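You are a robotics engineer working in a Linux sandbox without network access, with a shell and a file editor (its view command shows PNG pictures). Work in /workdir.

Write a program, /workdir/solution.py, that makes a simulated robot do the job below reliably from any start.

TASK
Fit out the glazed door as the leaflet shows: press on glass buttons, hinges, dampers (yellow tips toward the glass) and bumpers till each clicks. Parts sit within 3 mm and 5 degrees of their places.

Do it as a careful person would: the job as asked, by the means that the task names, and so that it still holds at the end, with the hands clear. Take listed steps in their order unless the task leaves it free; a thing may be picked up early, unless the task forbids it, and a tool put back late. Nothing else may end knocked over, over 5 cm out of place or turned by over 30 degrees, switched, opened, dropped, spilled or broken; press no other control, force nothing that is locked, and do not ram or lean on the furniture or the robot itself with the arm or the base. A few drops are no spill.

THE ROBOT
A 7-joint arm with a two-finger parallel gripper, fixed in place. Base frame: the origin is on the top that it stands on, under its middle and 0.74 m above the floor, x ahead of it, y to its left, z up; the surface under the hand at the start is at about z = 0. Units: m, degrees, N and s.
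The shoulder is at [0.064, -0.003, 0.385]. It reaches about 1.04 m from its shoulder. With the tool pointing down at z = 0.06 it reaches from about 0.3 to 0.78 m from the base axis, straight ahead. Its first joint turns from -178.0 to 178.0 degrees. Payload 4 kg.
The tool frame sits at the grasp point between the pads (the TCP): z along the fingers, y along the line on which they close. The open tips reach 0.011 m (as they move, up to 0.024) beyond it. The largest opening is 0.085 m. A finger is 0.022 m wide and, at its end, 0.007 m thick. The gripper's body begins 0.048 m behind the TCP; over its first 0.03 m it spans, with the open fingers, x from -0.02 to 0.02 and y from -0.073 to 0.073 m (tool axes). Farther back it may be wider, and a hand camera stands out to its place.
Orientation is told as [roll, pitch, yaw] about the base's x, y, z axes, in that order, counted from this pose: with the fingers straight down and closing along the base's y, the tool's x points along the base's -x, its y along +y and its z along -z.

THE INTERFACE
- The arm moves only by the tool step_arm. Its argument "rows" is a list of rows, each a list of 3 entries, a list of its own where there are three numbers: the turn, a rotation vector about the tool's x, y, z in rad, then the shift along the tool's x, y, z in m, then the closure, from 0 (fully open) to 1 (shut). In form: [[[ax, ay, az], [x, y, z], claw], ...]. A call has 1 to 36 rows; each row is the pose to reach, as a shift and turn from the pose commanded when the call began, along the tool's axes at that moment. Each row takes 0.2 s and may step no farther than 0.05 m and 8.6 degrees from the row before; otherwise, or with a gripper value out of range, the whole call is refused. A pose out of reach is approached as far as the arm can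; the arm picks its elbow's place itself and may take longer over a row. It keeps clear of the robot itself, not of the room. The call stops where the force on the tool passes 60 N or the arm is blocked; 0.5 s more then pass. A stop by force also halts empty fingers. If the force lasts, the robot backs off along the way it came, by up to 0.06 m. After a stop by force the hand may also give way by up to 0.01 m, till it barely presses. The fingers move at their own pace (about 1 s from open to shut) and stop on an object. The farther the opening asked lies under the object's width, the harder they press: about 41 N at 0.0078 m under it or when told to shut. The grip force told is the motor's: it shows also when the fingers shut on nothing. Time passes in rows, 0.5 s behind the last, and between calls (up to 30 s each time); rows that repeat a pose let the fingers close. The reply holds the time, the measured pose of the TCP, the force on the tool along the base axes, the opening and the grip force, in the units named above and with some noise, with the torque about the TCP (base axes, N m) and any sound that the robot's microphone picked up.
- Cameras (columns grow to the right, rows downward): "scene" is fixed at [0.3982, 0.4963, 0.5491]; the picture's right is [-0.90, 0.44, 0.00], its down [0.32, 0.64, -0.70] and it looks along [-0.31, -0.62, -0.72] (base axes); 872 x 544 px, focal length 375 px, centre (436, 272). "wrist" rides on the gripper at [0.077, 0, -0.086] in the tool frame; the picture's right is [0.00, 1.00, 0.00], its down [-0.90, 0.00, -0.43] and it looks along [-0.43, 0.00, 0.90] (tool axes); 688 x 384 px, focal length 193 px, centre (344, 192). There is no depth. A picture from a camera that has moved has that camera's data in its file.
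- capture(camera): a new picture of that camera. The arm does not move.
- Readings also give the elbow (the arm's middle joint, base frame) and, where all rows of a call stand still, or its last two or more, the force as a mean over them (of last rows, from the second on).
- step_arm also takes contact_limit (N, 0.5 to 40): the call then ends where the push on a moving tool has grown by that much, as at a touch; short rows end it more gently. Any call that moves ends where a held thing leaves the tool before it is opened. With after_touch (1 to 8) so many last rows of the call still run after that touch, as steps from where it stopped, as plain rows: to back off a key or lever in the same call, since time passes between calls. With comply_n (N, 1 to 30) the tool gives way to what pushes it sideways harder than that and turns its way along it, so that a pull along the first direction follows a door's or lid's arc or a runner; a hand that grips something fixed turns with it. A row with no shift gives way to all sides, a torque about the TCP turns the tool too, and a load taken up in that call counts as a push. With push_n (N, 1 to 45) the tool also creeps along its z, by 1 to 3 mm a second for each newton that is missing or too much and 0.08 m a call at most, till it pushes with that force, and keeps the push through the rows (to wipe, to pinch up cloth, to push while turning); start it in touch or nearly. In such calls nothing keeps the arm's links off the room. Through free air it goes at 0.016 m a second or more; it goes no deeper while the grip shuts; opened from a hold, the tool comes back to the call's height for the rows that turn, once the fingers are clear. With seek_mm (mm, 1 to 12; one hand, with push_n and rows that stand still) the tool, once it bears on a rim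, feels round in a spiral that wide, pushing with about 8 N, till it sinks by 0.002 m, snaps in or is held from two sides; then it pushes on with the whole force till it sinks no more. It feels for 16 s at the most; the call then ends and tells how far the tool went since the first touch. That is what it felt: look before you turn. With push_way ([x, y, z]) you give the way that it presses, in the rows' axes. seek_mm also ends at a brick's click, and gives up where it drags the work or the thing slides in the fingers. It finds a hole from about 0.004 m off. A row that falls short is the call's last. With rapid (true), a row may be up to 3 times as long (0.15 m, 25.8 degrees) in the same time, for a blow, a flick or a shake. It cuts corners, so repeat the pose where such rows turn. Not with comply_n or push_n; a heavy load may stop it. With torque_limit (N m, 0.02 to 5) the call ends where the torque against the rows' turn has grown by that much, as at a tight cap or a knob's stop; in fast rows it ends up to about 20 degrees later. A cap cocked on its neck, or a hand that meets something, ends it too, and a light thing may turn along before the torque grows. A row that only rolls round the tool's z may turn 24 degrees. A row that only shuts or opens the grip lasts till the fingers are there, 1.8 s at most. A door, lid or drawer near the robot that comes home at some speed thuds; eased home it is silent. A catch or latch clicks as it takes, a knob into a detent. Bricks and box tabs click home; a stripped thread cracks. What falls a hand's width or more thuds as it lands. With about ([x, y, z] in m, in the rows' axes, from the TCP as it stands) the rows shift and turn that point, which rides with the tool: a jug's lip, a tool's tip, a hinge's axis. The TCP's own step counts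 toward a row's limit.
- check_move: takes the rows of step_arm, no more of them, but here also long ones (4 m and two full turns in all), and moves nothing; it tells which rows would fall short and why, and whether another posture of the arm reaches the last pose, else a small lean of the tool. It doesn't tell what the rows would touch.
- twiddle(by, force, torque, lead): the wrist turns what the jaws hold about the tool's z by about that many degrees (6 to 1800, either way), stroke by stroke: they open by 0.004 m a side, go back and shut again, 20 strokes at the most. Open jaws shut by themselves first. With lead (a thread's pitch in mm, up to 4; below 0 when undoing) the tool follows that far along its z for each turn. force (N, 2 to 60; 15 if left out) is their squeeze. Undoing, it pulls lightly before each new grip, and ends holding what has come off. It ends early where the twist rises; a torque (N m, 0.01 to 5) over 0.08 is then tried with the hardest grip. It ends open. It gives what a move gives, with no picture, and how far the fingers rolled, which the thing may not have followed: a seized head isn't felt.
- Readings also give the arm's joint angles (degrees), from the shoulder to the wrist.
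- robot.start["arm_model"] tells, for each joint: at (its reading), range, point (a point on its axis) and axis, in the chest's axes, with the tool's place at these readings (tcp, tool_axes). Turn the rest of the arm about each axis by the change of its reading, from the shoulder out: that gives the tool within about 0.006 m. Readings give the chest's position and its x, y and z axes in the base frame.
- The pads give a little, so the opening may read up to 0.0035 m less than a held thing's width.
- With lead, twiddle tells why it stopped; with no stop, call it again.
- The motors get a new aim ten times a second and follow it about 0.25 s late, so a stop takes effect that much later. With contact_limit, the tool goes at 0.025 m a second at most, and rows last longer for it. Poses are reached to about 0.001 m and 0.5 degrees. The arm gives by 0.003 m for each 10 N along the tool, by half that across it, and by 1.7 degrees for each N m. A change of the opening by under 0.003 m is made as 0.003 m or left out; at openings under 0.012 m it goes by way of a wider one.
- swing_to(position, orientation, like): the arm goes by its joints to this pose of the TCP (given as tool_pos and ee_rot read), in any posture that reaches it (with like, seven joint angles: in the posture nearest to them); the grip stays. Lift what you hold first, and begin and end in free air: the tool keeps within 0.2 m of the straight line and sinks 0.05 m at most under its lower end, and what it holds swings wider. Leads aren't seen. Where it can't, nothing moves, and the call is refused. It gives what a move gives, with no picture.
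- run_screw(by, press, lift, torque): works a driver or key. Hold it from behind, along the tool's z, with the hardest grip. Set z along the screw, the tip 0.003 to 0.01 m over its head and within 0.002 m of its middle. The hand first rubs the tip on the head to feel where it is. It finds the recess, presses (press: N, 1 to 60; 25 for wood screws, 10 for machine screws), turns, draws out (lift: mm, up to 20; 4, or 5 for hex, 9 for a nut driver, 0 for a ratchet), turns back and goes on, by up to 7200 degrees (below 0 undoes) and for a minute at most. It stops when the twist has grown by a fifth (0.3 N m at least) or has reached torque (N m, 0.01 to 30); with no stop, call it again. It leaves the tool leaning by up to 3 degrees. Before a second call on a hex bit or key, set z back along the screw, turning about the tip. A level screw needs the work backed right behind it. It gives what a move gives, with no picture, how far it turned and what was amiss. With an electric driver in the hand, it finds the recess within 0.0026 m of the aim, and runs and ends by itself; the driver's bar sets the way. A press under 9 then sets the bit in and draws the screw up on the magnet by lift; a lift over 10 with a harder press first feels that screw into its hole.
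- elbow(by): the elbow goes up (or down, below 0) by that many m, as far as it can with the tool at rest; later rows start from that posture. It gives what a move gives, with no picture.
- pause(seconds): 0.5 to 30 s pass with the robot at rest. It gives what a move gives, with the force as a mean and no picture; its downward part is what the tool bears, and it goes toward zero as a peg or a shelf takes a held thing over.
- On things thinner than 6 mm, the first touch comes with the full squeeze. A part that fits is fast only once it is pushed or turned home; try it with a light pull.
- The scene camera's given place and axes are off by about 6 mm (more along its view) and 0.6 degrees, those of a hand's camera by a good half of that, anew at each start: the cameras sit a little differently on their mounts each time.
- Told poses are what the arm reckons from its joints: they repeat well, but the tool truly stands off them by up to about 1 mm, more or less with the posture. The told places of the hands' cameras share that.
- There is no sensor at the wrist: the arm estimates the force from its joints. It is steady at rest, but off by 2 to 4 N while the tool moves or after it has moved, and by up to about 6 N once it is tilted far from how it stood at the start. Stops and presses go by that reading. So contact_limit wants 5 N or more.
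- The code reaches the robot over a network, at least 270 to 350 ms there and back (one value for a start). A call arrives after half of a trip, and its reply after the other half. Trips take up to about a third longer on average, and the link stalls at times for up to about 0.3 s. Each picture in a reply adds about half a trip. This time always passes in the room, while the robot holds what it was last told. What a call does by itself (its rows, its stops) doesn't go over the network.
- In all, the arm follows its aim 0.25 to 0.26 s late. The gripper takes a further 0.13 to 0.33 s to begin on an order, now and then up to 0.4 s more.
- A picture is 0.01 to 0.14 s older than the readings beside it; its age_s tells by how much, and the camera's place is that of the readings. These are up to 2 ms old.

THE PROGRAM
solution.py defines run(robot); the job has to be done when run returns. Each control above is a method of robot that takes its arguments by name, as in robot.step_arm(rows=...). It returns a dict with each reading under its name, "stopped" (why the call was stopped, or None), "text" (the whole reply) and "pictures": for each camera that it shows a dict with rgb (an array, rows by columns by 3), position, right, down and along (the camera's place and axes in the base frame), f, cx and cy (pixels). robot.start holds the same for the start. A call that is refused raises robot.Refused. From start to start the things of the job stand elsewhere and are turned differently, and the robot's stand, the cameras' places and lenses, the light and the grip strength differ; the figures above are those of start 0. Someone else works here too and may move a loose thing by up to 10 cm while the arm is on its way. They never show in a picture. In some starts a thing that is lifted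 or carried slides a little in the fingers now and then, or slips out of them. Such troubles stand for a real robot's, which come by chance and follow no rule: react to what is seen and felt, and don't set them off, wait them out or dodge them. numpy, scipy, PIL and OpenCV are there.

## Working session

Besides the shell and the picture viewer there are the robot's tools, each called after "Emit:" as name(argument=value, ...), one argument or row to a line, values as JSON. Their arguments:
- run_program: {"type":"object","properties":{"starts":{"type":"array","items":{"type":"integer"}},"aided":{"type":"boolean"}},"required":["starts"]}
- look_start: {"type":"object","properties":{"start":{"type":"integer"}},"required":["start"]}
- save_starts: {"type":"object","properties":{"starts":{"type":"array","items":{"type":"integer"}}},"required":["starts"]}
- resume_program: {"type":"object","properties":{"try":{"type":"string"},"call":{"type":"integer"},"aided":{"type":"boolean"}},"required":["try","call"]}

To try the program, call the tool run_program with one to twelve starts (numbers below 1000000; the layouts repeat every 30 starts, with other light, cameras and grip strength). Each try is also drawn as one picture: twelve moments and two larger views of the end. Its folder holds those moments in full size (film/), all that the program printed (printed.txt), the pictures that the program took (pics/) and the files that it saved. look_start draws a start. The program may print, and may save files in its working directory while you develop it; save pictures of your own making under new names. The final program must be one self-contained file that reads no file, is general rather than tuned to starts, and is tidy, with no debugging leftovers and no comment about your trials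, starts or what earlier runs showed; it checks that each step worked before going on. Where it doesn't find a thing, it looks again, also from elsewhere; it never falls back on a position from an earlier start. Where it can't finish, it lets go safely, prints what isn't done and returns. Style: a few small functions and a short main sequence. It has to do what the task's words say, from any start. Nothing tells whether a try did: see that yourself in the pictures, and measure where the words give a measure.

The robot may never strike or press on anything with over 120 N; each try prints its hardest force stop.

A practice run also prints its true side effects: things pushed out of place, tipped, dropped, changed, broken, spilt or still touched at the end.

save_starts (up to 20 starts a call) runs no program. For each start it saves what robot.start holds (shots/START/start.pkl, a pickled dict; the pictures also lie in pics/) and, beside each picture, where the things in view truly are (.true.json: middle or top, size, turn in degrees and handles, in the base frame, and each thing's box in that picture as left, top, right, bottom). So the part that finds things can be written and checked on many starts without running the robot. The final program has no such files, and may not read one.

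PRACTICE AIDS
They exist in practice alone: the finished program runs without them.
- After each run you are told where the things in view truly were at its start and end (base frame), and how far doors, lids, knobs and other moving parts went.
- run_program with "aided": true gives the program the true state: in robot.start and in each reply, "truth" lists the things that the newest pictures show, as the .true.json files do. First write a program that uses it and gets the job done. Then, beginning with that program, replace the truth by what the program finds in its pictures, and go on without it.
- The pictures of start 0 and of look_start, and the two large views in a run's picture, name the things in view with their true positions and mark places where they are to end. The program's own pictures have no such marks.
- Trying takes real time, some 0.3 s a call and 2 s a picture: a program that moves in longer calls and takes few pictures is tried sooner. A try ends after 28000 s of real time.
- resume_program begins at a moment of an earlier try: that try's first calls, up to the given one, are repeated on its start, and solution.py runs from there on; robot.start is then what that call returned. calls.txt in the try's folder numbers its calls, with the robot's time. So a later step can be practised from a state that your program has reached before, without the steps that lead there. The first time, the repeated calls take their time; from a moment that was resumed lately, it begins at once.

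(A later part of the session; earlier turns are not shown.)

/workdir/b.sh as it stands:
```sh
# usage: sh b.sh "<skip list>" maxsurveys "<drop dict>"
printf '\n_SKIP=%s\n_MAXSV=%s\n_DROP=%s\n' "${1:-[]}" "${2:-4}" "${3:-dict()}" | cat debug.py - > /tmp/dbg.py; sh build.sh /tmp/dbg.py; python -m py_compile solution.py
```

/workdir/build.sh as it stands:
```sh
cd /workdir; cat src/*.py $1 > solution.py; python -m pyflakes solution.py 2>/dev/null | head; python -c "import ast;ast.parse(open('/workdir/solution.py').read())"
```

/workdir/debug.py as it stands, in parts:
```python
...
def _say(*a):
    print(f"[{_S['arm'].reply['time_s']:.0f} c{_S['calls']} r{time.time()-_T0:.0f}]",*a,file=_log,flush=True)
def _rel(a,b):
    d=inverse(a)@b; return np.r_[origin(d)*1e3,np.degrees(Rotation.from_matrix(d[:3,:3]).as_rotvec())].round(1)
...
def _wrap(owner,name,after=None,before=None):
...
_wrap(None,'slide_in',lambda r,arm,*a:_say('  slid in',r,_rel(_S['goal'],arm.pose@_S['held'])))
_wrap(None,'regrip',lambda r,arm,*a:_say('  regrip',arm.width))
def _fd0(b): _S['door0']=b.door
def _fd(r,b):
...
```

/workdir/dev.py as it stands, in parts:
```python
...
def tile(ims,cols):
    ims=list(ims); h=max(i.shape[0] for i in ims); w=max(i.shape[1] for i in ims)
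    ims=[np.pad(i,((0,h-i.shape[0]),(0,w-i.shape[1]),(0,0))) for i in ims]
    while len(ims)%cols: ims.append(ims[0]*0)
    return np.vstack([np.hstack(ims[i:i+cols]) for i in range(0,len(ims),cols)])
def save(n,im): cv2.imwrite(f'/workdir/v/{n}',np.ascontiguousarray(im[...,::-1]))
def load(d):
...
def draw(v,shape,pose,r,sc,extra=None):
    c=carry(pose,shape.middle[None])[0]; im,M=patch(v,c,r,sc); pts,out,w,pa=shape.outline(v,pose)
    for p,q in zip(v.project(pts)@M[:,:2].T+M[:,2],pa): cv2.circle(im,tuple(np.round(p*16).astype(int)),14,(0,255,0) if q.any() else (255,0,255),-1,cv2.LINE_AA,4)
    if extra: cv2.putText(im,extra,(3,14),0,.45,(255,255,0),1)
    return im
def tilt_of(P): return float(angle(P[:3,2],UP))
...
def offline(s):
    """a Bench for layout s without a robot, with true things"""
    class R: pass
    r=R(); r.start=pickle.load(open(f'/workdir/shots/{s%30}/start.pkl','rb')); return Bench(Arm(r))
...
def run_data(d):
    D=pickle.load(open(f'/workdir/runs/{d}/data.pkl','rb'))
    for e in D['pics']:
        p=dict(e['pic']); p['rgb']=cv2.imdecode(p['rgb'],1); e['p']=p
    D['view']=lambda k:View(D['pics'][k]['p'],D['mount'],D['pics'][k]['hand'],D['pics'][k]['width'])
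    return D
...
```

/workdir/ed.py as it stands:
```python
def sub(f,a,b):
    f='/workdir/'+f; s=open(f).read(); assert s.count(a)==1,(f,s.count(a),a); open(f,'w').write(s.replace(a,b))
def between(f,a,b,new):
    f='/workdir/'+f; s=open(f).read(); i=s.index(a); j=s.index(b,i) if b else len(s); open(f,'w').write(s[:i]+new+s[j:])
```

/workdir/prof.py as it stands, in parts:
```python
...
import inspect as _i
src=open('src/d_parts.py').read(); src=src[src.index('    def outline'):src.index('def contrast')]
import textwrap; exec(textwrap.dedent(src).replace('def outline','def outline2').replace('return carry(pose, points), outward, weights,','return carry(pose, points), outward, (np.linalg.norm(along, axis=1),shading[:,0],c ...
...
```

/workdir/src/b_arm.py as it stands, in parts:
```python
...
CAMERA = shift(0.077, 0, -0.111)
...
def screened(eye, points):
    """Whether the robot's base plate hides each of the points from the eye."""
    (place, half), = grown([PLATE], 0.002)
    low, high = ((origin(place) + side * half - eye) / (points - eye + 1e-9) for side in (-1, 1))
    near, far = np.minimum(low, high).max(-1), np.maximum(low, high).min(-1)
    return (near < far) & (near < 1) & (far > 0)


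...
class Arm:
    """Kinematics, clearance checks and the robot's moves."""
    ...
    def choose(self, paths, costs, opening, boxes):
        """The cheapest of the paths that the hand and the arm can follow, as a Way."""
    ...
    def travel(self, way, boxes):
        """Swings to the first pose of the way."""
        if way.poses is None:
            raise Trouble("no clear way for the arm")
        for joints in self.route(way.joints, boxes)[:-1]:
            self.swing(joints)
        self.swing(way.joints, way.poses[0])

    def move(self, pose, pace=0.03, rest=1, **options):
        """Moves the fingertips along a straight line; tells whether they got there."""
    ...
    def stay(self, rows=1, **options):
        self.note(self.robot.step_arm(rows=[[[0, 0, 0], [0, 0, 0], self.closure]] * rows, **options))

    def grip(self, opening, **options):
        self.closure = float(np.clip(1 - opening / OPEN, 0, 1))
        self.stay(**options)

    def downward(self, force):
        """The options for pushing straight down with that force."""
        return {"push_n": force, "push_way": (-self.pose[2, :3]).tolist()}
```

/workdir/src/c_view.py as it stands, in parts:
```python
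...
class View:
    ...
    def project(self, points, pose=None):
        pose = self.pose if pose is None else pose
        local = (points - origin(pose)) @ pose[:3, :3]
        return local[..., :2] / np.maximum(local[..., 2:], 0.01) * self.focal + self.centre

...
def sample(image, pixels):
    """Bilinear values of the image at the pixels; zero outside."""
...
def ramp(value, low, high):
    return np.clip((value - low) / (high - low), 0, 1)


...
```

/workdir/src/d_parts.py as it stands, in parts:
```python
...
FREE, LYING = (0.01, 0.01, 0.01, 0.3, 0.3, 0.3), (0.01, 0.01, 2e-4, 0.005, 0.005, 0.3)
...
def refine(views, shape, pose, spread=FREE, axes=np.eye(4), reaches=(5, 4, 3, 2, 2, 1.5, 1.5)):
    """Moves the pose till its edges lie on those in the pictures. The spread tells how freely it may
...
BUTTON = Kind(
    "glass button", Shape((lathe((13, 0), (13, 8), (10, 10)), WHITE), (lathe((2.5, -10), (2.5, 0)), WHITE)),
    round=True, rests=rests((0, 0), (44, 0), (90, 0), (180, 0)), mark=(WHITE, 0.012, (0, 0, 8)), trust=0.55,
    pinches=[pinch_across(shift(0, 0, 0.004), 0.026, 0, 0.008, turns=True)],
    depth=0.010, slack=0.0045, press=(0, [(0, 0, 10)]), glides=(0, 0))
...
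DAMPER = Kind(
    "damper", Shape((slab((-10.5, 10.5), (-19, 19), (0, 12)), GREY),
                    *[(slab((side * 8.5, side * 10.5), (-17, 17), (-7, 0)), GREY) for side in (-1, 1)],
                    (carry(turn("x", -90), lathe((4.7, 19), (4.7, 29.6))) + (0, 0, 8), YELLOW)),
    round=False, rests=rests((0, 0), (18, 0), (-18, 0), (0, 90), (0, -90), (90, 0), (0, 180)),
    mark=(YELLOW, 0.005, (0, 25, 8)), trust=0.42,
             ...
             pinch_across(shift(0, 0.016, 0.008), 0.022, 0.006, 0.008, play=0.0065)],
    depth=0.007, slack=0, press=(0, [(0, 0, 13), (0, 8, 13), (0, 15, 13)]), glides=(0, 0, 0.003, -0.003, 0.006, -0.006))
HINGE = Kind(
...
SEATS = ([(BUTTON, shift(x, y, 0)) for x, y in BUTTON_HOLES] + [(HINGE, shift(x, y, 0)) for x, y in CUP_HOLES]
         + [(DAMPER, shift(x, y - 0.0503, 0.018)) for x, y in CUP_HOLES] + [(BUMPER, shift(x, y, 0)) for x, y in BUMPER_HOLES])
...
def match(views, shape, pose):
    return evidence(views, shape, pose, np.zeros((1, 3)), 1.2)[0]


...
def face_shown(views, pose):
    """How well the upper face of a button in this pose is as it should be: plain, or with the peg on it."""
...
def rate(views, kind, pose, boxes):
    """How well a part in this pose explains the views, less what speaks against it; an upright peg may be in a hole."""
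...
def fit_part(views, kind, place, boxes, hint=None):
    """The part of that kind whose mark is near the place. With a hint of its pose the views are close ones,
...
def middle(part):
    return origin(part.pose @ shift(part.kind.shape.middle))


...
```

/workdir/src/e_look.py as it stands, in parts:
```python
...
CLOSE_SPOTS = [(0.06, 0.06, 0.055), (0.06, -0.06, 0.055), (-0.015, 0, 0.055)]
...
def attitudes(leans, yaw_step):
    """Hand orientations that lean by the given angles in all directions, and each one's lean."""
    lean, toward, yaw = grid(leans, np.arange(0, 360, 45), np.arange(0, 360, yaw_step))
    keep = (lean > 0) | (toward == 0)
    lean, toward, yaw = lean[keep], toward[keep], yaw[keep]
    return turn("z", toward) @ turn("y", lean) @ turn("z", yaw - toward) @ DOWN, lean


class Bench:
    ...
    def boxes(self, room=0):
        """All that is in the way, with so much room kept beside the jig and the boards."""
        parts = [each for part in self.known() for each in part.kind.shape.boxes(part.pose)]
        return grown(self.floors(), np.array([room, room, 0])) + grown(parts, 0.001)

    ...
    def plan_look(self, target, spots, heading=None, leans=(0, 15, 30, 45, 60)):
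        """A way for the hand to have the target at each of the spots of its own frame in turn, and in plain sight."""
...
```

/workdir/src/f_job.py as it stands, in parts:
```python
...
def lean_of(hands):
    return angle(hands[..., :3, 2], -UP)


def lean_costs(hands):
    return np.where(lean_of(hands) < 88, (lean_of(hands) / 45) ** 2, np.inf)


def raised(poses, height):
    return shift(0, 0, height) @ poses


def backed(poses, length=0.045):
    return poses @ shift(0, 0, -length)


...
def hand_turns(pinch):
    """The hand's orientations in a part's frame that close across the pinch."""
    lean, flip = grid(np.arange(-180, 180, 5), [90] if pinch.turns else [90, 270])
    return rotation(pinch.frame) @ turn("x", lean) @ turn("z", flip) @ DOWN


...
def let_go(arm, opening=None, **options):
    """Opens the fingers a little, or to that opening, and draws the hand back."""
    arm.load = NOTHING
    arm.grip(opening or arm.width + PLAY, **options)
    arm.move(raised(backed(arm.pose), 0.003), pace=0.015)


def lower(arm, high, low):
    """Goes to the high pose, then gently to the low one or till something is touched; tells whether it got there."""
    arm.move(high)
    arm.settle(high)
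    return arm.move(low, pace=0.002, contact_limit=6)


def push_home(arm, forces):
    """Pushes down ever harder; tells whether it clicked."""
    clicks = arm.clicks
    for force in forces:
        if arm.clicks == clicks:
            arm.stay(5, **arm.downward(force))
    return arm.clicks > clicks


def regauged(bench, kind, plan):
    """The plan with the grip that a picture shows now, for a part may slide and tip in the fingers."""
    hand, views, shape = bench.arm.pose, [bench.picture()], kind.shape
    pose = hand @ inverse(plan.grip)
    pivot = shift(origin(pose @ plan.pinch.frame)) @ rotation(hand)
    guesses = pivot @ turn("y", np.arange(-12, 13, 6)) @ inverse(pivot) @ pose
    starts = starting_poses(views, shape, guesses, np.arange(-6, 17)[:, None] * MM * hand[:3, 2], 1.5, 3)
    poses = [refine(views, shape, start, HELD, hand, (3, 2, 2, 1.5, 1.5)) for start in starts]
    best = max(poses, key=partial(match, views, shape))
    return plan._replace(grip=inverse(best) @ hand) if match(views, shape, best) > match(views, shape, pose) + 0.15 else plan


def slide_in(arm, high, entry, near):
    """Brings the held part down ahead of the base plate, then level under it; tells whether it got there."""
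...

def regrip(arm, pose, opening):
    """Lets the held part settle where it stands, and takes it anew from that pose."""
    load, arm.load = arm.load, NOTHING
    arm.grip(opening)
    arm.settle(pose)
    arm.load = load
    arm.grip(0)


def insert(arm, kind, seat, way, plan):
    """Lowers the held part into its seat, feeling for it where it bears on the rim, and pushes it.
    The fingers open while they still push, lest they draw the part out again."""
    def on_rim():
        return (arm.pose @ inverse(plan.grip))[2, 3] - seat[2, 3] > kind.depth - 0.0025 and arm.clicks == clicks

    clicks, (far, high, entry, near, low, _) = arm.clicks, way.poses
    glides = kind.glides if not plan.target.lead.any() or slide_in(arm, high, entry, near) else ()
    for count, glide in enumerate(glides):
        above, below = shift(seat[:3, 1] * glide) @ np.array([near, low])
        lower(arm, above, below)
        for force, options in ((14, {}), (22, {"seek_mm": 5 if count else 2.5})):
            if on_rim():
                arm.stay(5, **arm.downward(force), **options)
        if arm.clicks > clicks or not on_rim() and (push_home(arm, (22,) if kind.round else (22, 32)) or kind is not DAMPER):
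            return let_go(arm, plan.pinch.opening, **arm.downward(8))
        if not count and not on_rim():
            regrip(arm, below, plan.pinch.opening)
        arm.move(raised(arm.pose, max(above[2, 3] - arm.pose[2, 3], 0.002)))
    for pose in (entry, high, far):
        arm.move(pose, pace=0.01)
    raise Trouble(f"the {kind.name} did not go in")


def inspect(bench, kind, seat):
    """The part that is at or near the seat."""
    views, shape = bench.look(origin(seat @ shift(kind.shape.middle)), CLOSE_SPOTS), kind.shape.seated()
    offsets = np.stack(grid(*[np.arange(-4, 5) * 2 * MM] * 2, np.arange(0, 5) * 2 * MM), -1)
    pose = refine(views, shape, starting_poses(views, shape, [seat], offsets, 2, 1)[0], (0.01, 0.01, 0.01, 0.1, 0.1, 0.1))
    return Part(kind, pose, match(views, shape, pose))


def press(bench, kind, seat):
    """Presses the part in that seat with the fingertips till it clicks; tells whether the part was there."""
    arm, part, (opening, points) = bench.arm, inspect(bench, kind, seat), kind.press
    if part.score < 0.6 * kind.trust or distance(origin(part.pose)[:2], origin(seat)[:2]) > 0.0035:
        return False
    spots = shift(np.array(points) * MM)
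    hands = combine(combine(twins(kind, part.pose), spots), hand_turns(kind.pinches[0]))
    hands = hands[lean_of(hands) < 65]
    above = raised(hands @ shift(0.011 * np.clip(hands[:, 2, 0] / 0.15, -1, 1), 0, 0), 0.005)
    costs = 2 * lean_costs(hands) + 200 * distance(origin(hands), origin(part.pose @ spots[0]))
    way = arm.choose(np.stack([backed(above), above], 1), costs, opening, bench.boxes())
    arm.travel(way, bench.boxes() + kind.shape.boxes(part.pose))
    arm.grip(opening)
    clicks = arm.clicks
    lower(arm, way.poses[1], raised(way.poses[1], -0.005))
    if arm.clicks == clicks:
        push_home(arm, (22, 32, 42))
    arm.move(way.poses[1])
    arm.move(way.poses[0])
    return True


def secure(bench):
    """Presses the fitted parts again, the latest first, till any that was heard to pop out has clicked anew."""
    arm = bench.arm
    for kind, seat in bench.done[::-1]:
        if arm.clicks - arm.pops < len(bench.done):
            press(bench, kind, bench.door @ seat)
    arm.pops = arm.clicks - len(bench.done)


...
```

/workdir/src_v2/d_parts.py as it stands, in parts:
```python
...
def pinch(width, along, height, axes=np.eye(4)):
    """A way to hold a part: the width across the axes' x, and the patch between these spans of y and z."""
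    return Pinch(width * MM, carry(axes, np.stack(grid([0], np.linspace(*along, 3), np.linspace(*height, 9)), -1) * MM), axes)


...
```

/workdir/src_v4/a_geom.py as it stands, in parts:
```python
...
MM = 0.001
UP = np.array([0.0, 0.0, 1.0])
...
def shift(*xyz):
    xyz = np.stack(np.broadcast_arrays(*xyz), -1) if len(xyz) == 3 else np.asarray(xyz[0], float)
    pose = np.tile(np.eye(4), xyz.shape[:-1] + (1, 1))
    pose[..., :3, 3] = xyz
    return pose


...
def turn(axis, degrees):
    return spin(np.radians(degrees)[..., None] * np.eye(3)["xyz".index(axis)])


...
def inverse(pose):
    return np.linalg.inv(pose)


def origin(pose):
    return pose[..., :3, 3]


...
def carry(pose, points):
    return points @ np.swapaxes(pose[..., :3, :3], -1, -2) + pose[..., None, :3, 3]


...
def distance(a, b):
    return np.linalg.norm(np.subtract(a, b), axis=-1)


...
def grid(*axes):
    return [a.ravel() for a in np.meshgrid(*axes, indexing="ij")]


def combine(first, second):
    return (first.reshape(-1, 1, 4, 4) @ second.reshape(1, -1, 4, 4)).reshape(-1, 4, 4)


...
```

View /workdir/v/a.png

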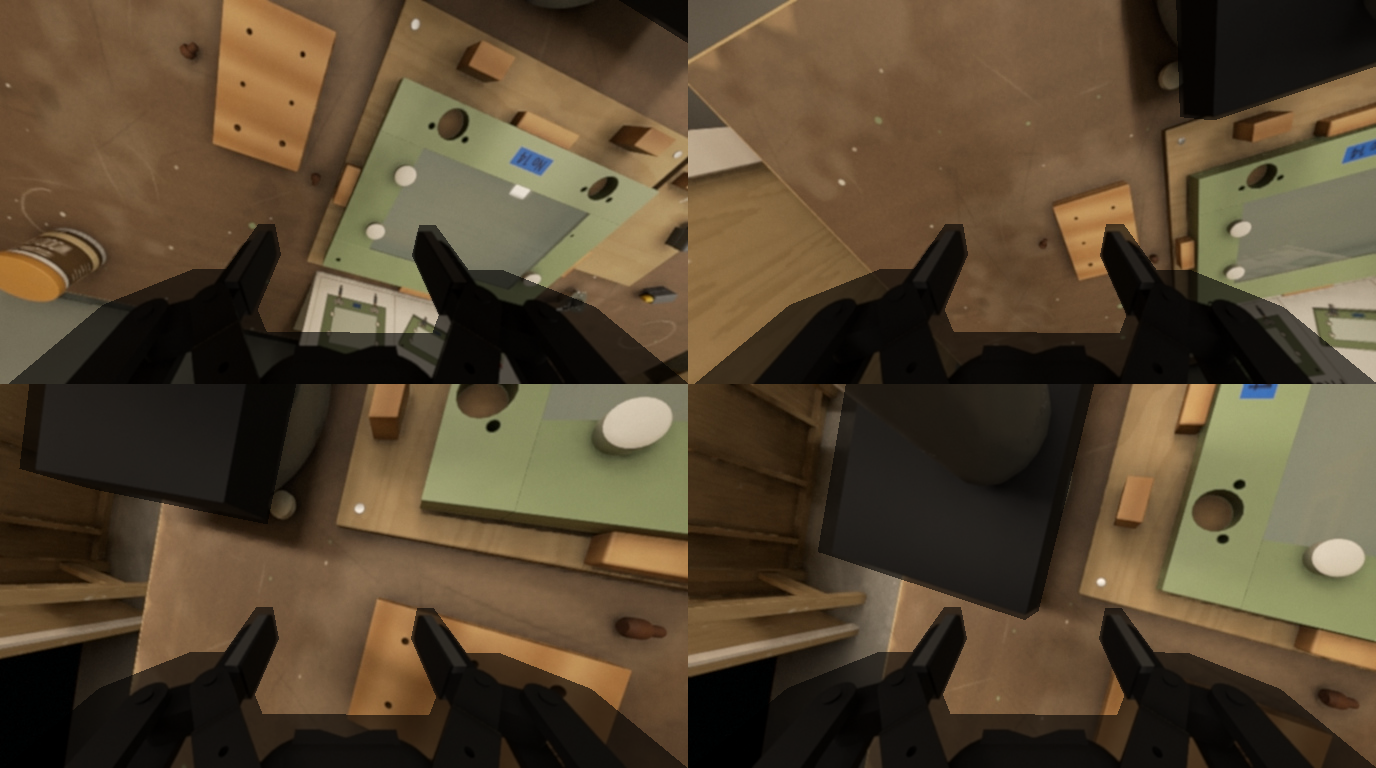

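```bash
cd /workdir && cat > t.py <<'E'
from dev import *
for run,s in (('046_start17',17),('045_start10',10),('045_start15',15)):
    D=pickle.load(open(f'runs/{run}/data.pkl','rb')); sv=[e for e in D['ev'] if e['what']=='survey'][0]
    b=offline(s); b.door=D['door']; b.leaflet=D['leaflet']; b.boards=sv['boards']; b.done=SEATS[:7]; arm=b.arm
    seat=b.door@SEATS[7][1]; kind=DAMPER; print(run,origin(seat))
    for name,turned,points in (('now',hand_turns(kind.pinches[0]),kind.press[1]),('fine',hand_turns(kind.pinches[0]),[(x,y,13) for x in (-4,0,4) for y in range(0,17,2)]),('yaw',attitudes((0,10,20,30),15)[0],[(0,y,13) for y in range(0,17,2)]),('yaw x',attitudes((0,10,20,30),15)[0],[(x,y,13) for x in (-4,0,4) for y in range(0,17,2)])):
        t=time.time(); spots=shift(np.array(points)*MM)
        hands=combine(seat@spots,turned); hands=hands[lean_of(hands)<65]
        off=np.clip(hands[:,2,:2]/.15,-1,1)*(.011,.007)
        above=raised(hands@shift(off[:,0],off[:,1],0),.005)
        costs=2*lean_costs(hands)+200*distance(origin(hands),origin(seat@shift(0,0,.013)))
        way=arm.choose(np.stack([backed(above),above],1),costs,0,b.boxes())
        if way.poses is None: print(name,None); continue
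        k=np.argmin(np.abs(above-way.poses[1]).sum((1,2))); r=inverse(seat)@hands[k]
        print(' ',name,round(way.cost,1),origin(r)*1e3,'z',r[:3,2],'x',r[:3,0],round(time.time()-t,1))
    w=b.plan_look(origin(seat),CLOSE_SPOTS); print(' look',w.cost,lean_of(w.poses[0]),[screened(e,carry(seat,kind.shape.points)).mean().round(2) for e in origin(w.poses@CAMERA)])
E
OMP_NUM_THREADS=1 python t.py
```

```text
046_start17 [0.124 0.147 0.053]
  now 6.8 [-0. 15. 13.] z [ 0.    -0.819 -0.574] x [ 0.     0.574 -0.819] 0.2
  fine 5.7 [ 4. 16. 13.] z [ 0.    -0.643 -0.766] x [ 0.     0.766 -0.643] 1.4
  yaw 2.7 [-0.  6. 13.] z [ 0.354 -0.354 -0.866] x [-0.919 -0.306 -0.25 ] 3.5
  yaw x 2.4 [ 4.  2. 13.] z [ 0.354 -0.354 -0.866] x [-0.919 -0.306 -0.25 ] 8.4
 look 3.375851064289077 45.00000000000001 [np.float64(0.05), np.float64(0.05), np.float64(0.02)]
045_start10 [0.124 0.145 0.051]
  now 6.7 [-0. 15. 13.] z [ 0.    -0.819 -0.574] x [ 0.     0.574 -0.819] 0.2
  fine 5.3 [ 4. 16. 13.] z [ 0.    -0.574 -0.819] x [ 0.     0.819 -0.574] 1.2
  yaw 2.6 [-0.  6. 13.] z [ 0.354 -0.354 -0.866] x [0.919 0.306 0.25 ] 3.4
  yaw x 2.3 [ 4.  2. 13.] z [ 0.354 -0.354 -0.866] x [0.919 0.306 0.25 ] 8.2
 look 3.233631600875697 45.00000000000001 [np.float64(0.04), np.float64(0.04), np.float64(0.0)]
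045_start15 [ 0.143 -0.085  0.052]
  now 2.4 [ 0.  0. 13.] z [ 0.    -0.643 -0.766] x [-0.    -0.766  0.643] 0.2
  fine 2.4 [ 0.  0. 13.] z [ 0.    -0.643 -0.766] x [-0.    -0.766  0.643] 0.6
  yaw 1.5 [ 0.  0. 13.] z [-0.354 -0.354 -0.866] x [ 0.707 -0.707  0.   ] 2.0
  yaw x 1.5 [ 0.  0. 13.] z [-0.354 -0.354 -0.866] x [ 0.707 -0.707  0.   ] 4.1
 look 2.272244651037496 29.999999999999993 [np.float64(0.0), np.float64(0.0), np.float64(0.0)]
```

```bash
cd /workdir && python - <<'E'
from ed import *
between('src/f_job.py','def regrip(','def insert(','')
between('src/f_job.py','    clicks, (far, high, entry','    for pose in (entry','''    clicks, (far, high, entry, near, low, _) = arm.clicks, way.poses
    firm = not kind.round and plan.pinch is kind.pinches[0]
    glides = kind.glides if not plan.target.lead.any() or slide_in(arm, high, entry, near) else ()
    for count, glide in enumerate(glides):
        above, below = shift(seat[:3, 1] * glide) @ np.array([near, low])
        lower(arm, above, below)
        for force, options in ((14, {}), (22, {"seek_mm": 5 if count else 2.5})):
            if on_rim():
                arm.stay(5, **arm.downward(force), **options)
        if arm.clicks == clicks and not on_rim():
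            push_home(arm, (22, 32) if firm else (22,))
        if arm.clicks > clicks or not (on_rim() or firm and kind is DAMPER):
            return let_go(arm, plan.pinch.opening, **arm.downward(8))
        arm.move(raised(arm.pose, max(above[2, 3] - arm.pose[2, 3], 0.002)))
''')
between('src/f_job.py','def press(bench','def secure(','''def plan_press(bench, part):
    """A way for the fingertips to come just above the part, flat or with an edge, as near its middle as they can."""
    opening, points = part.kind.press
    spots, turned = part.pose @ shift(np.array(points) * MM), hand_turns(part.kind.pinches[0])
    if not opening:
        turned = combine(combine(turn("z", np.arange(0, 360, 15)), turned), turn("z", (0, 90)))
    hands = combine(spots, turned[lean_of(turned) < 65])
    edges = np.clip(hands[:, 2, :3] / 0.15, -1, 1) * (0.011, 0 if opening else 0.007, 0)
    above = raised(hands @ shift(edges), 0.005)
    costs = 2 * lean_costs(hands) + 300 * distance(origin(hands), origin(spots[0]))
    return bench.arm.choose(np.stack([backed(above), above], 1), costs, opening, bench.boxes())


def press(bench, kind, seat):
    """Presses the part at that seat with the fingertips till it clicks, if need be rubbing it to and fro;
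    tells whether the part was there."""
    arm, part = bench.arm, inspect(bench, kind, seat)
    if part.score < 0.6 * kind.trust or distance(origin(part.pose)[:2], origin(seat)[:2]) > 0.005:
        return False
    way, clicks = plan_press(bench, part), arm.clicks
    arm.travel(way, bench.boxes() + kind.shape.boxes(part.pose))
    arm.grip(kind.press[0])
    lower(arm, way.poses[1], raised(way.poses[1], -0.005))
    push_home(arm, clicks, (22, 32, 40))
    for step in (-0.003, 0.006, -0.003):
        if arm.clicks == clicks and not kind.round:
            arm.move(shift(seat[:3, 1] * step) @ arm.pose, pace=0.0005, rest=3, **arm.downward(30))
    arm.move(raised(arm.pose, 0.008))
    arm.move(way.poses[0])
    return True


''')
between('src/f_job.py','def push_home(','def regauged(','''def push_home(arm, clicks, forces):
    """Pushes down ever harder till there is a click beyond those counted."""
    for force in forces:
        if arm.clicks == clicks:
            arm.stay(5, **arm.downward(force))


''')
sub('src/f_job.py','''        if arm.clicks == clicks and not on_rim():
            push_home(arm, (22, 32) if firm else (22,))''','''        if not on_rim():
            push_home(arm, clicks, (22, 32) if firm else (22,))''')
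sub('src/d_parts.py','press=(0, [(0, 0, 13), (0, 8, 13), (0, 15, 13)]), glides=(0, 0, 0.003, -0.003, 0.006, -0.006)','press=(0, [(0, y, 13) for y in range(0, 16, 3)]), glides=(0, 0.002, -0.002, 0.005, -0.005)')
s=open('debug.py').read()
s=s.replace("_wrap(None,'regrip',lambda r,arm,*a:_say('  regrip',arm.width))\n","""_mv=Arm.move
def _mv2(arm,pose,*a,**k):
    p0=arm.pose; r=_mv(arm,pose,*a,**k)
    if 'push_n' in k: _say('  rub',(origin(arm.pose)-origin(p0))*1e3,arm.reply['force'],arm.reply.get('heard') or '',str(arm.reply['stopped'])[:60])
    return r
Arm.move=_mv2
_wrap(None,'plan_press',lambda r,b,p:r.poses is None or _say('  press at',_rel(p.pose,r.poses[1])[:3],'lean',round(lean_of(r.poses[1]))))
""")
open('debug.py','w').write(s)
E
grep -n "c45[5-9]\|c46[0-4]" runs/046_start17/log.txt | cut -c1-100; sh b.sh "[]" 3; python rs.py 046_start17 7 896 8
```

```text
91:[884 c457 r436]   door moved [-0.1  0.1 -0. ] [([-0.2, -0.2], -0.12)]
92:[884 c457 r436] DONE damper
93:[896 c464 r443] seen damper [0.064 0.364 0.019] tilt 0 score 0.63 err [-0.1  0.2  0.8] true tilt 
94:[896 c464 r444]   plan seat inf room 0.004 0.25
95:[896 c464 r446]   plan seat inf room 0.0015 0.25
96:[896 c464 r448]   plan seat 6.6 room 0.004 0.25 leans 35 35 grip [ 0.  21.9  0.8]
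```

Emit:
resume_program(
  try="046_start17",
  call=457,
  aided=true,
)

```text
start 17: the program ran to its end; ended at 1043 s after 72 calls; force stops 0; side effects: none; picture: runs/047_start17/film.png
truly, at the start (base frame, m): glass button middle [0.635, -0.156, 0.01], turned -115.0 degrees; glass button middle [0.348, -0.16, 0.01], turned -22.0 degrees; glass button middle [0.413, -0.05, 0.008], turned 30.0 degrees; glass button middle [0.425, -0.268, 0.01], turned -133.0 degrees; cup hinge middle [0.105, 0.433, 0.014], turned -143.0 degrees; cup hinge middle [0.011, 0.292, 0.023], turned -48.0 degrees; clip-on damper middle [0.064, 0.364, 0.018], turned 77.0 degrees; clip-on damper middle [-0.089, 0.464, 0.01], turned 148.0 degrees; door bumper middle [0.535, 0.028, 0.007], turned -13.0 degrees; door bumper middle [0.615, -0.007, 0.007], turned 16.0 degrees; peg block middle [0.502, -0.099, 0.009], turned -45.0 degrees; glazed door middle [0.325, 0.184, 0.025], turned -45.0 degrees; leaflet middle [0.558, 0.372, 0.133], turned -48.0 degrees
truly, at the end (base frame, m): glass button middle [0.257, 0.315, 0.034], turned 34.0 degrees; glass button middle [0.455, 0.117, 0.034], turned 39.0 degrees; glass button middle [0.193, 0.251, 0.034], turned -1.0 degrees; glass button middle [0.391, 0.053, 0.034], turned -10.0 degrees; cup hinge middle [0.3, -0.002, 0.037], turned -45.0 degrees; cup hinge middle [0.137, 0.16, 0.037], turned -45.0 degrees; clip-on damper middle [0.128, 0.151, 0.054], turned -46.0 degrees; clip-on damper middle [0.29, -0.012, 0.054], turned -45.0 degrees; door bumper middle [0.535, 0.028, 0.007], turned -13.0 degrees; door bumper middle [0.615, -0.007, 0.007], turned 16.0 degrees; glazed door middle [0.324, 0.184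, 0.025], turned -45.0 degrees; leaflet middle [0.558, 0.372, 0.133], turned -48.0 degrees; peg block middle [0.502, -0.099, 0.009], turned -45.0 degrees; hinge board middle [0.016, 0.348, 0.012], turned -48.0 degrees
fitted 8 clicks 8 pops 0 real 385
```

```bash
cd /workdir && cut -c1-170 runs/047_start17/log.txt; grep -n "c14[0-9]\|c15[0-9]\|c13[0-9]" runs/046_start21/log.txt | cut -c1-120; grep -n "DONE" runs/046_start21/log.txt
```

```text
[900 c11 r307] seen damper [0.064 0.364 0.019] tilt 0 score 0.62 err [-0.1  0.1  0.9] true tilt 0 yaw 77.0
[900 c11 r308]   plan seat inf room 0.004 0.25
[900 c11 r310]   plan seat inf room 0.0015 0.25
[900 c11 r311]   plan seat 6.6 room 0.004 0.25 leans 35 35 grip [ 0.  21.9  0.8]
[935 c26 r323]   held w 0.0224 top 0.103 err [ 0.1 -0.3  1.3] true tilt 3 yaw -45.0 my tilt 0
[943 c31 r327]   lowered [ 0.8 29.8  1.5 -0.1  0.2  0.2] None
[946 c32 r329]   slid in True [-0.1  0.5  0.8  0.1  0.2  0. ]
[954 c37 r336]   lowered [ 0.   0.1  0.7 -0.1  0.2 -0.1] None
[956 c38 r337]   push 22  F 22.8 w 0.0224   [-0.1  0.3 -0.5 -1.   0.2 -0.1]
[958 c39 r338]   open 8  F 0.8 w 0.0283   -5.5
[976 c46 r344]   door moved [-0.6  0.2 -0.1] [([-0.5, 0.4], -0.2)]
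[994 c55 r351]   inspect 0.54 [ 0.8  0.4 -0.4  0.6 -0.2  0. ] err [-0.9  0.5 -0.4] true tilt 0 yaw -46.0
[994 c55 r364]   press at [ 3.7  9.9 21. ] lean 25
[1024 c63 r375]   lowered  None
[1026 c64 r376]   push 22  F 20.6 w 0.0   -8.4
[1028 c65 r378]   push 32  F 33.7 w 0.0  snap -0.8
[1031 c67 r380]   press True
[1043 c72 r385]   door moved [ 0.1  0.1 -0. ] [([-0.4, 0.4], -0.21)]
[1043 c72 r385] DONE damper
10:[275 c133 r131]   inspect 0.79 [-0.3  0.4  1.3  2.1  1.5  0.4] err [-0.3 -0.8 -1.5] true tilt 0 yaw 106.0
11:[288 c140 r135]   lowered  None
12:[290 c141 r135]   push 22  F 23.6 w 0.0  snap -2.4
13:[292 c143 r137]   press True
14:[299 c147 r140]   door moved [-0.3  0.2 -0. ] [([-0.1, -0.6], 0.0)]
15:[299 c147 r140] DONE glass button
16:[318 c157 r147] seen glass button [ 0.145 -0.147  0.01 ] tilt 0 score 0.61 err [ 55.1 -42.7  -0. ] true tilt 0 yaw 12
17:[318 c157 r151]   plan seat 1.8 room 0.004 0.45 leans 25 25 grip [0.  9.5 1.3]
15:[299 c147 r140] DONE glass button
37:[542 c270 r254] DONE glass button
50:[631 c324 r294] DONE glass button
```

```bash
cd /workdir && sh b.sh "[]" 3; python rs.py 046_start21 3 318 4
```

```text
(no output)
```

Emit:
resume_program(
  try="046_start21",
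  call=324,
  aided=true,
)

```text
start 21: the program ran to its end; ended at 1140 s after 260 calls; force stops 0; side effects: none; picture: runs/048_start21/film.png
truly, at the start (base frame, m): glass button middle [0.143, -0.311, 0.01], turned 47.0 degrees; glass button middle [0.145, -0.147, 0.01], turned 127.0 degrees; glass button middle [0.43, -0.153, 0.01], turned -80.0 degrees; glass button middle [0.48, -0.162, 0.01], turned 85.0 degrees; cup hinge middle [0.184, 0.561, 0.011], turned -84.0 degrees; cup hinge middle [0.464, 0.379, 0.011], turned 43.0 degrees; clip-on damper middle [0.375, 0.548, 0.01], turned -148.0 degrees; clip-on damper middle [0.255, 0.438, 0.018], turned 121.0 degrees; door bumper middle [0.372, -0.144, 0.007], turned 7.0 degrees; leaflet middle [0.642, 0.123, 0.133], turned -90.0 degrees; glazed door middle [0.36, 0.1, 0.025], turned -90.0 degrees
truly, at the end (base frame, m): glass button middle [0.405, -0.04, 0.034], turned 106.0 degrees; glass button middle [0.315, 0.24, 0.034], turned -84.0 degrees; glass button middle [0.405, 0.24, 0.034], turned 27.0 degrees; glass button middle [0.315, -0.04, 0.034], turned 112.0 degrees; cup hinge middle [0.184, 0.561, 0.011], turned -84.0 degrees; cup hinge middle [0.464, 0.379, 0.011], turned 43.0 degrees; clip-on damper middle [0.375, 0.548, 0.01], turned -148.0 degrees; clip-on damper middle [0.255, 0.438, 0.018], turned 121.0 degrees; door bumper middle [0.372, -0.144, 0.007], turned 7.0 degrees; glazed door middle [0.36, 0.1, 0.025], turned -90.0 degrees; leaflet middle [0.642, 0.123, 0.133], turned -90.0 degrees; peg block middle [0.285, -0.225, 0.009], turned -90.0 degrees; hinge board middle [0.266, 0.407, 0.012], turned -90.0 degrees
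fitted 4 clicks 4 pops 0 real 400
```

```bash
cd /workdir && cut -c1-190 runs/048_start21/log.txt
```

```text
[654 c14 r197] seen glass button [ 0.148 -0.16   0.009] tilt 44 score 0.11 err [ 57.9 -55.6  -1. ] true tilt 0 yaw 125.0
[671 c24 r204]   scan 3
[688 c34 r211] seen glass button [ 0.091 -0.102  0.009] tilt 44 score 0.37 err [ 1.4  1.7 -1. ] true tilt 0 yaw 125.0
[758 c66 r240]   scan 8
[777 c77 r249] seen glass button [ 0.091 -0.104  0.009] tilt 2 score 0.42 err [ 0.8 -0.3 -0.7] true tilt 0 yaw 125.0
[1008 c199 r342] survey [('button', 88, -102, 0.74), ('damper', 375, 546, 0.66), ('damper', 254, 437, 0.64), ('hinge', 184, 560, 0.63), ('hinge', 463, 378, 0.57), ('bumper', 273, -317, 0.65)
[1032 c206 r350] seen glass button [ 0.091 -0.101  0.01 ] tilt 78 score 0.38 err [ 0.8  3.3 -0.1] true tilt 0 yaw 125.0
[1032 c206 r357]   plan seat 6.7 room 0.004 0.45 leans 60 60 grip [-0.  -9.9  6.1]
[1081 c227 r375]   held w 0.0256 top 0.11 err [-0.3 -0.2 -0.9] true tilt 0 yaw -84.0 my tilt 0
[1085 c229 r377]   lowered [ 0.1  0.3  4.5  0.2  0.4 -0.1] None
[1087 c230 r378]   push 22  F 22.8 w 0.0256   [ 0.6  0.9  3.1 -0.7  0.1 -0.1]
[1089 c231 r379]   open 8  F 16.0 w 0.0371   -0.7
[1102 c239 r383]   door moved [-0.2  0.3  0. ] [([-0.0, -0.3], -0.03)]
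[1114 c246 r390]   inspect 0.77 [ 0.5  0.2  1.1 -0.   0.9  0.2] err [ 0.  -0.2 -1.5] true tilt 0 yaw -84.0
[1114 c246 r390]   press at [ 0.9 -3.7 15.3] lean 5
[1127 c253 r394]   lowered  None
[1128 c254 r395]   push 22  F 21.4 w 0.0  snap -2.2
[1131 c256 r397]   press True
[1139 c260 r400]   door moved [ 0.3 -0.4 -0. ] [([-0.4, -0.6], -0.04)]
[1139 c260 r400] DONE glass button
```

```bash
cd /workdir && cat > t.py <<'E'
from dev import *
D=run_data('048_start21'); ims=[]
for e in [e for e in D['ev'] if e['what']=='seen'][1:4]:
    V=[D['view'](k) for k in e['pics']]; P=shift(.0905,-.104,.0095)
    Q=refine(V,BUTTON.shape,P,LYING)
    print(round(e['t']),tilt_of(e['pose']),match(V,BUTTON.shape,e['pose']),face_shown(V,e['pose']),'true',origin(Q),match(V,BUTTON.shape,Q),face_shown(V,Q),[round(match([v],BUTTON.shape,Q),2) for v in V],rate(V,BUTTON,Q,e['boxes']))
    ims+=[draw(v,BUTTON.shape,Q,30,5) for v in V]
save('a.png',np.clip(tile(ims,3)*1.8,0,255).astype(np.uint8))
E
OMP_NUM_THREADS=1 python t.py
```

```text
688 43.98505476020853 0.3730502242708514 1 true [ 0.091 -0.105  0.01 ] 0.6615459994948472 0.0 [np.float64(0.79), np.float64(0.78), np.float64(0.41)] 0.3307729997474236
777 1.8554112859526652 0.6512940052873059 0.43358272 true [ 0.091 -0.105  0.009] 0.6454274622814872 0.4216434 [np.float64(0.79), np.float64(0.82), np.float64(0.32)] 0.45878383833356284
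1032 77.81938104561014 0.42643949769881356 1 true [ 0.091 -0.105  0.01 ] 0.6563537068177203 0.0 [np.float64(0.73), np.float64(0.81), np.float64(0.42)] 0.32817685340886016
```

View /workdir/v/a.png

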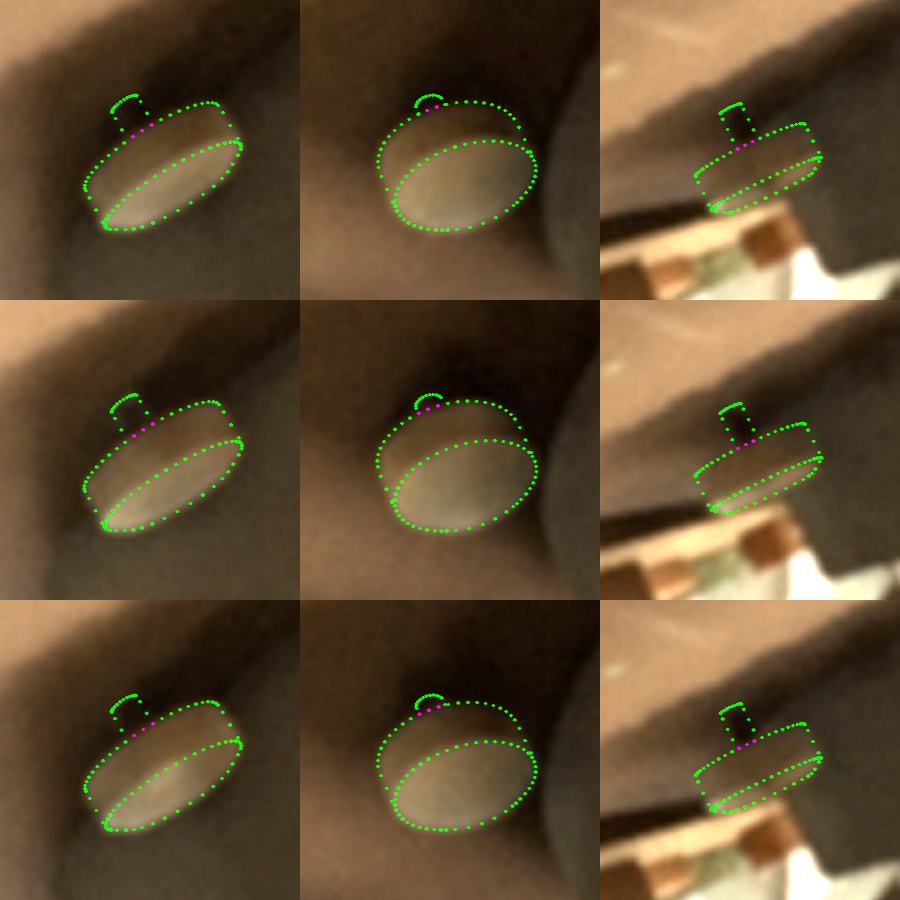

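```bash
cd /workdir && python - <<'E'
from ed import *
between('src/d_parts.py','def face_shown(','def rate(','''def face_shown(views, pose):
    """How well the upper face of a button in this pose is as it should be: plain, or with the peg on it.
    That cannot be told of one that leans, or lies in the shade of the base plate."""
    if abs(pose[2, 2]) < 0.9 or screened(origin(pose) + UP, origin(pose)):
        return 1
    upright = pose[2, 2] > 0
    points = carry(pose, np.stack(grid(*[np.linspace(-4, 4, 7)] * 2, 10 if upright else -2), -1) * MM)
    tones = [sample(view.tone, view.project(points))[:, 1].reshape(7, 7) for view in views]
    rough = np.median([np.hypot(*np.gradient(tone)).max() for tone in tones])
    return ramp(rough, 0.08, 0.03) if upright else ramp(rough, 0.03, 0.08)


''')
E
cat > t.py <<'E'
from dev import *
D=run_data('048_start21')
for e in [e for e in D['ev'] if e['what']=='seen'][1:4]:
    V=[D['view'](k) for k in e['pics']]; p=fit_part(V,BUTTON,e['place'],e['boxes'],e['hint']); print(middle(p),tilt_of(p.pose),p.score)
E
OMP_NUM_THREADS=1 python t.py; sh b.sh "[]" 4
```

```text
[ 0.091 -0.105  0.01 ] 0.08991991237563854 0.6721464697766891
[ 0.091 -0.105  0.01 ] 0.0893240853341607 0.6446996235607776
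[ 0.091 -0.105  0.01 ] 0.10038424029256232 0.6498290524496299
```

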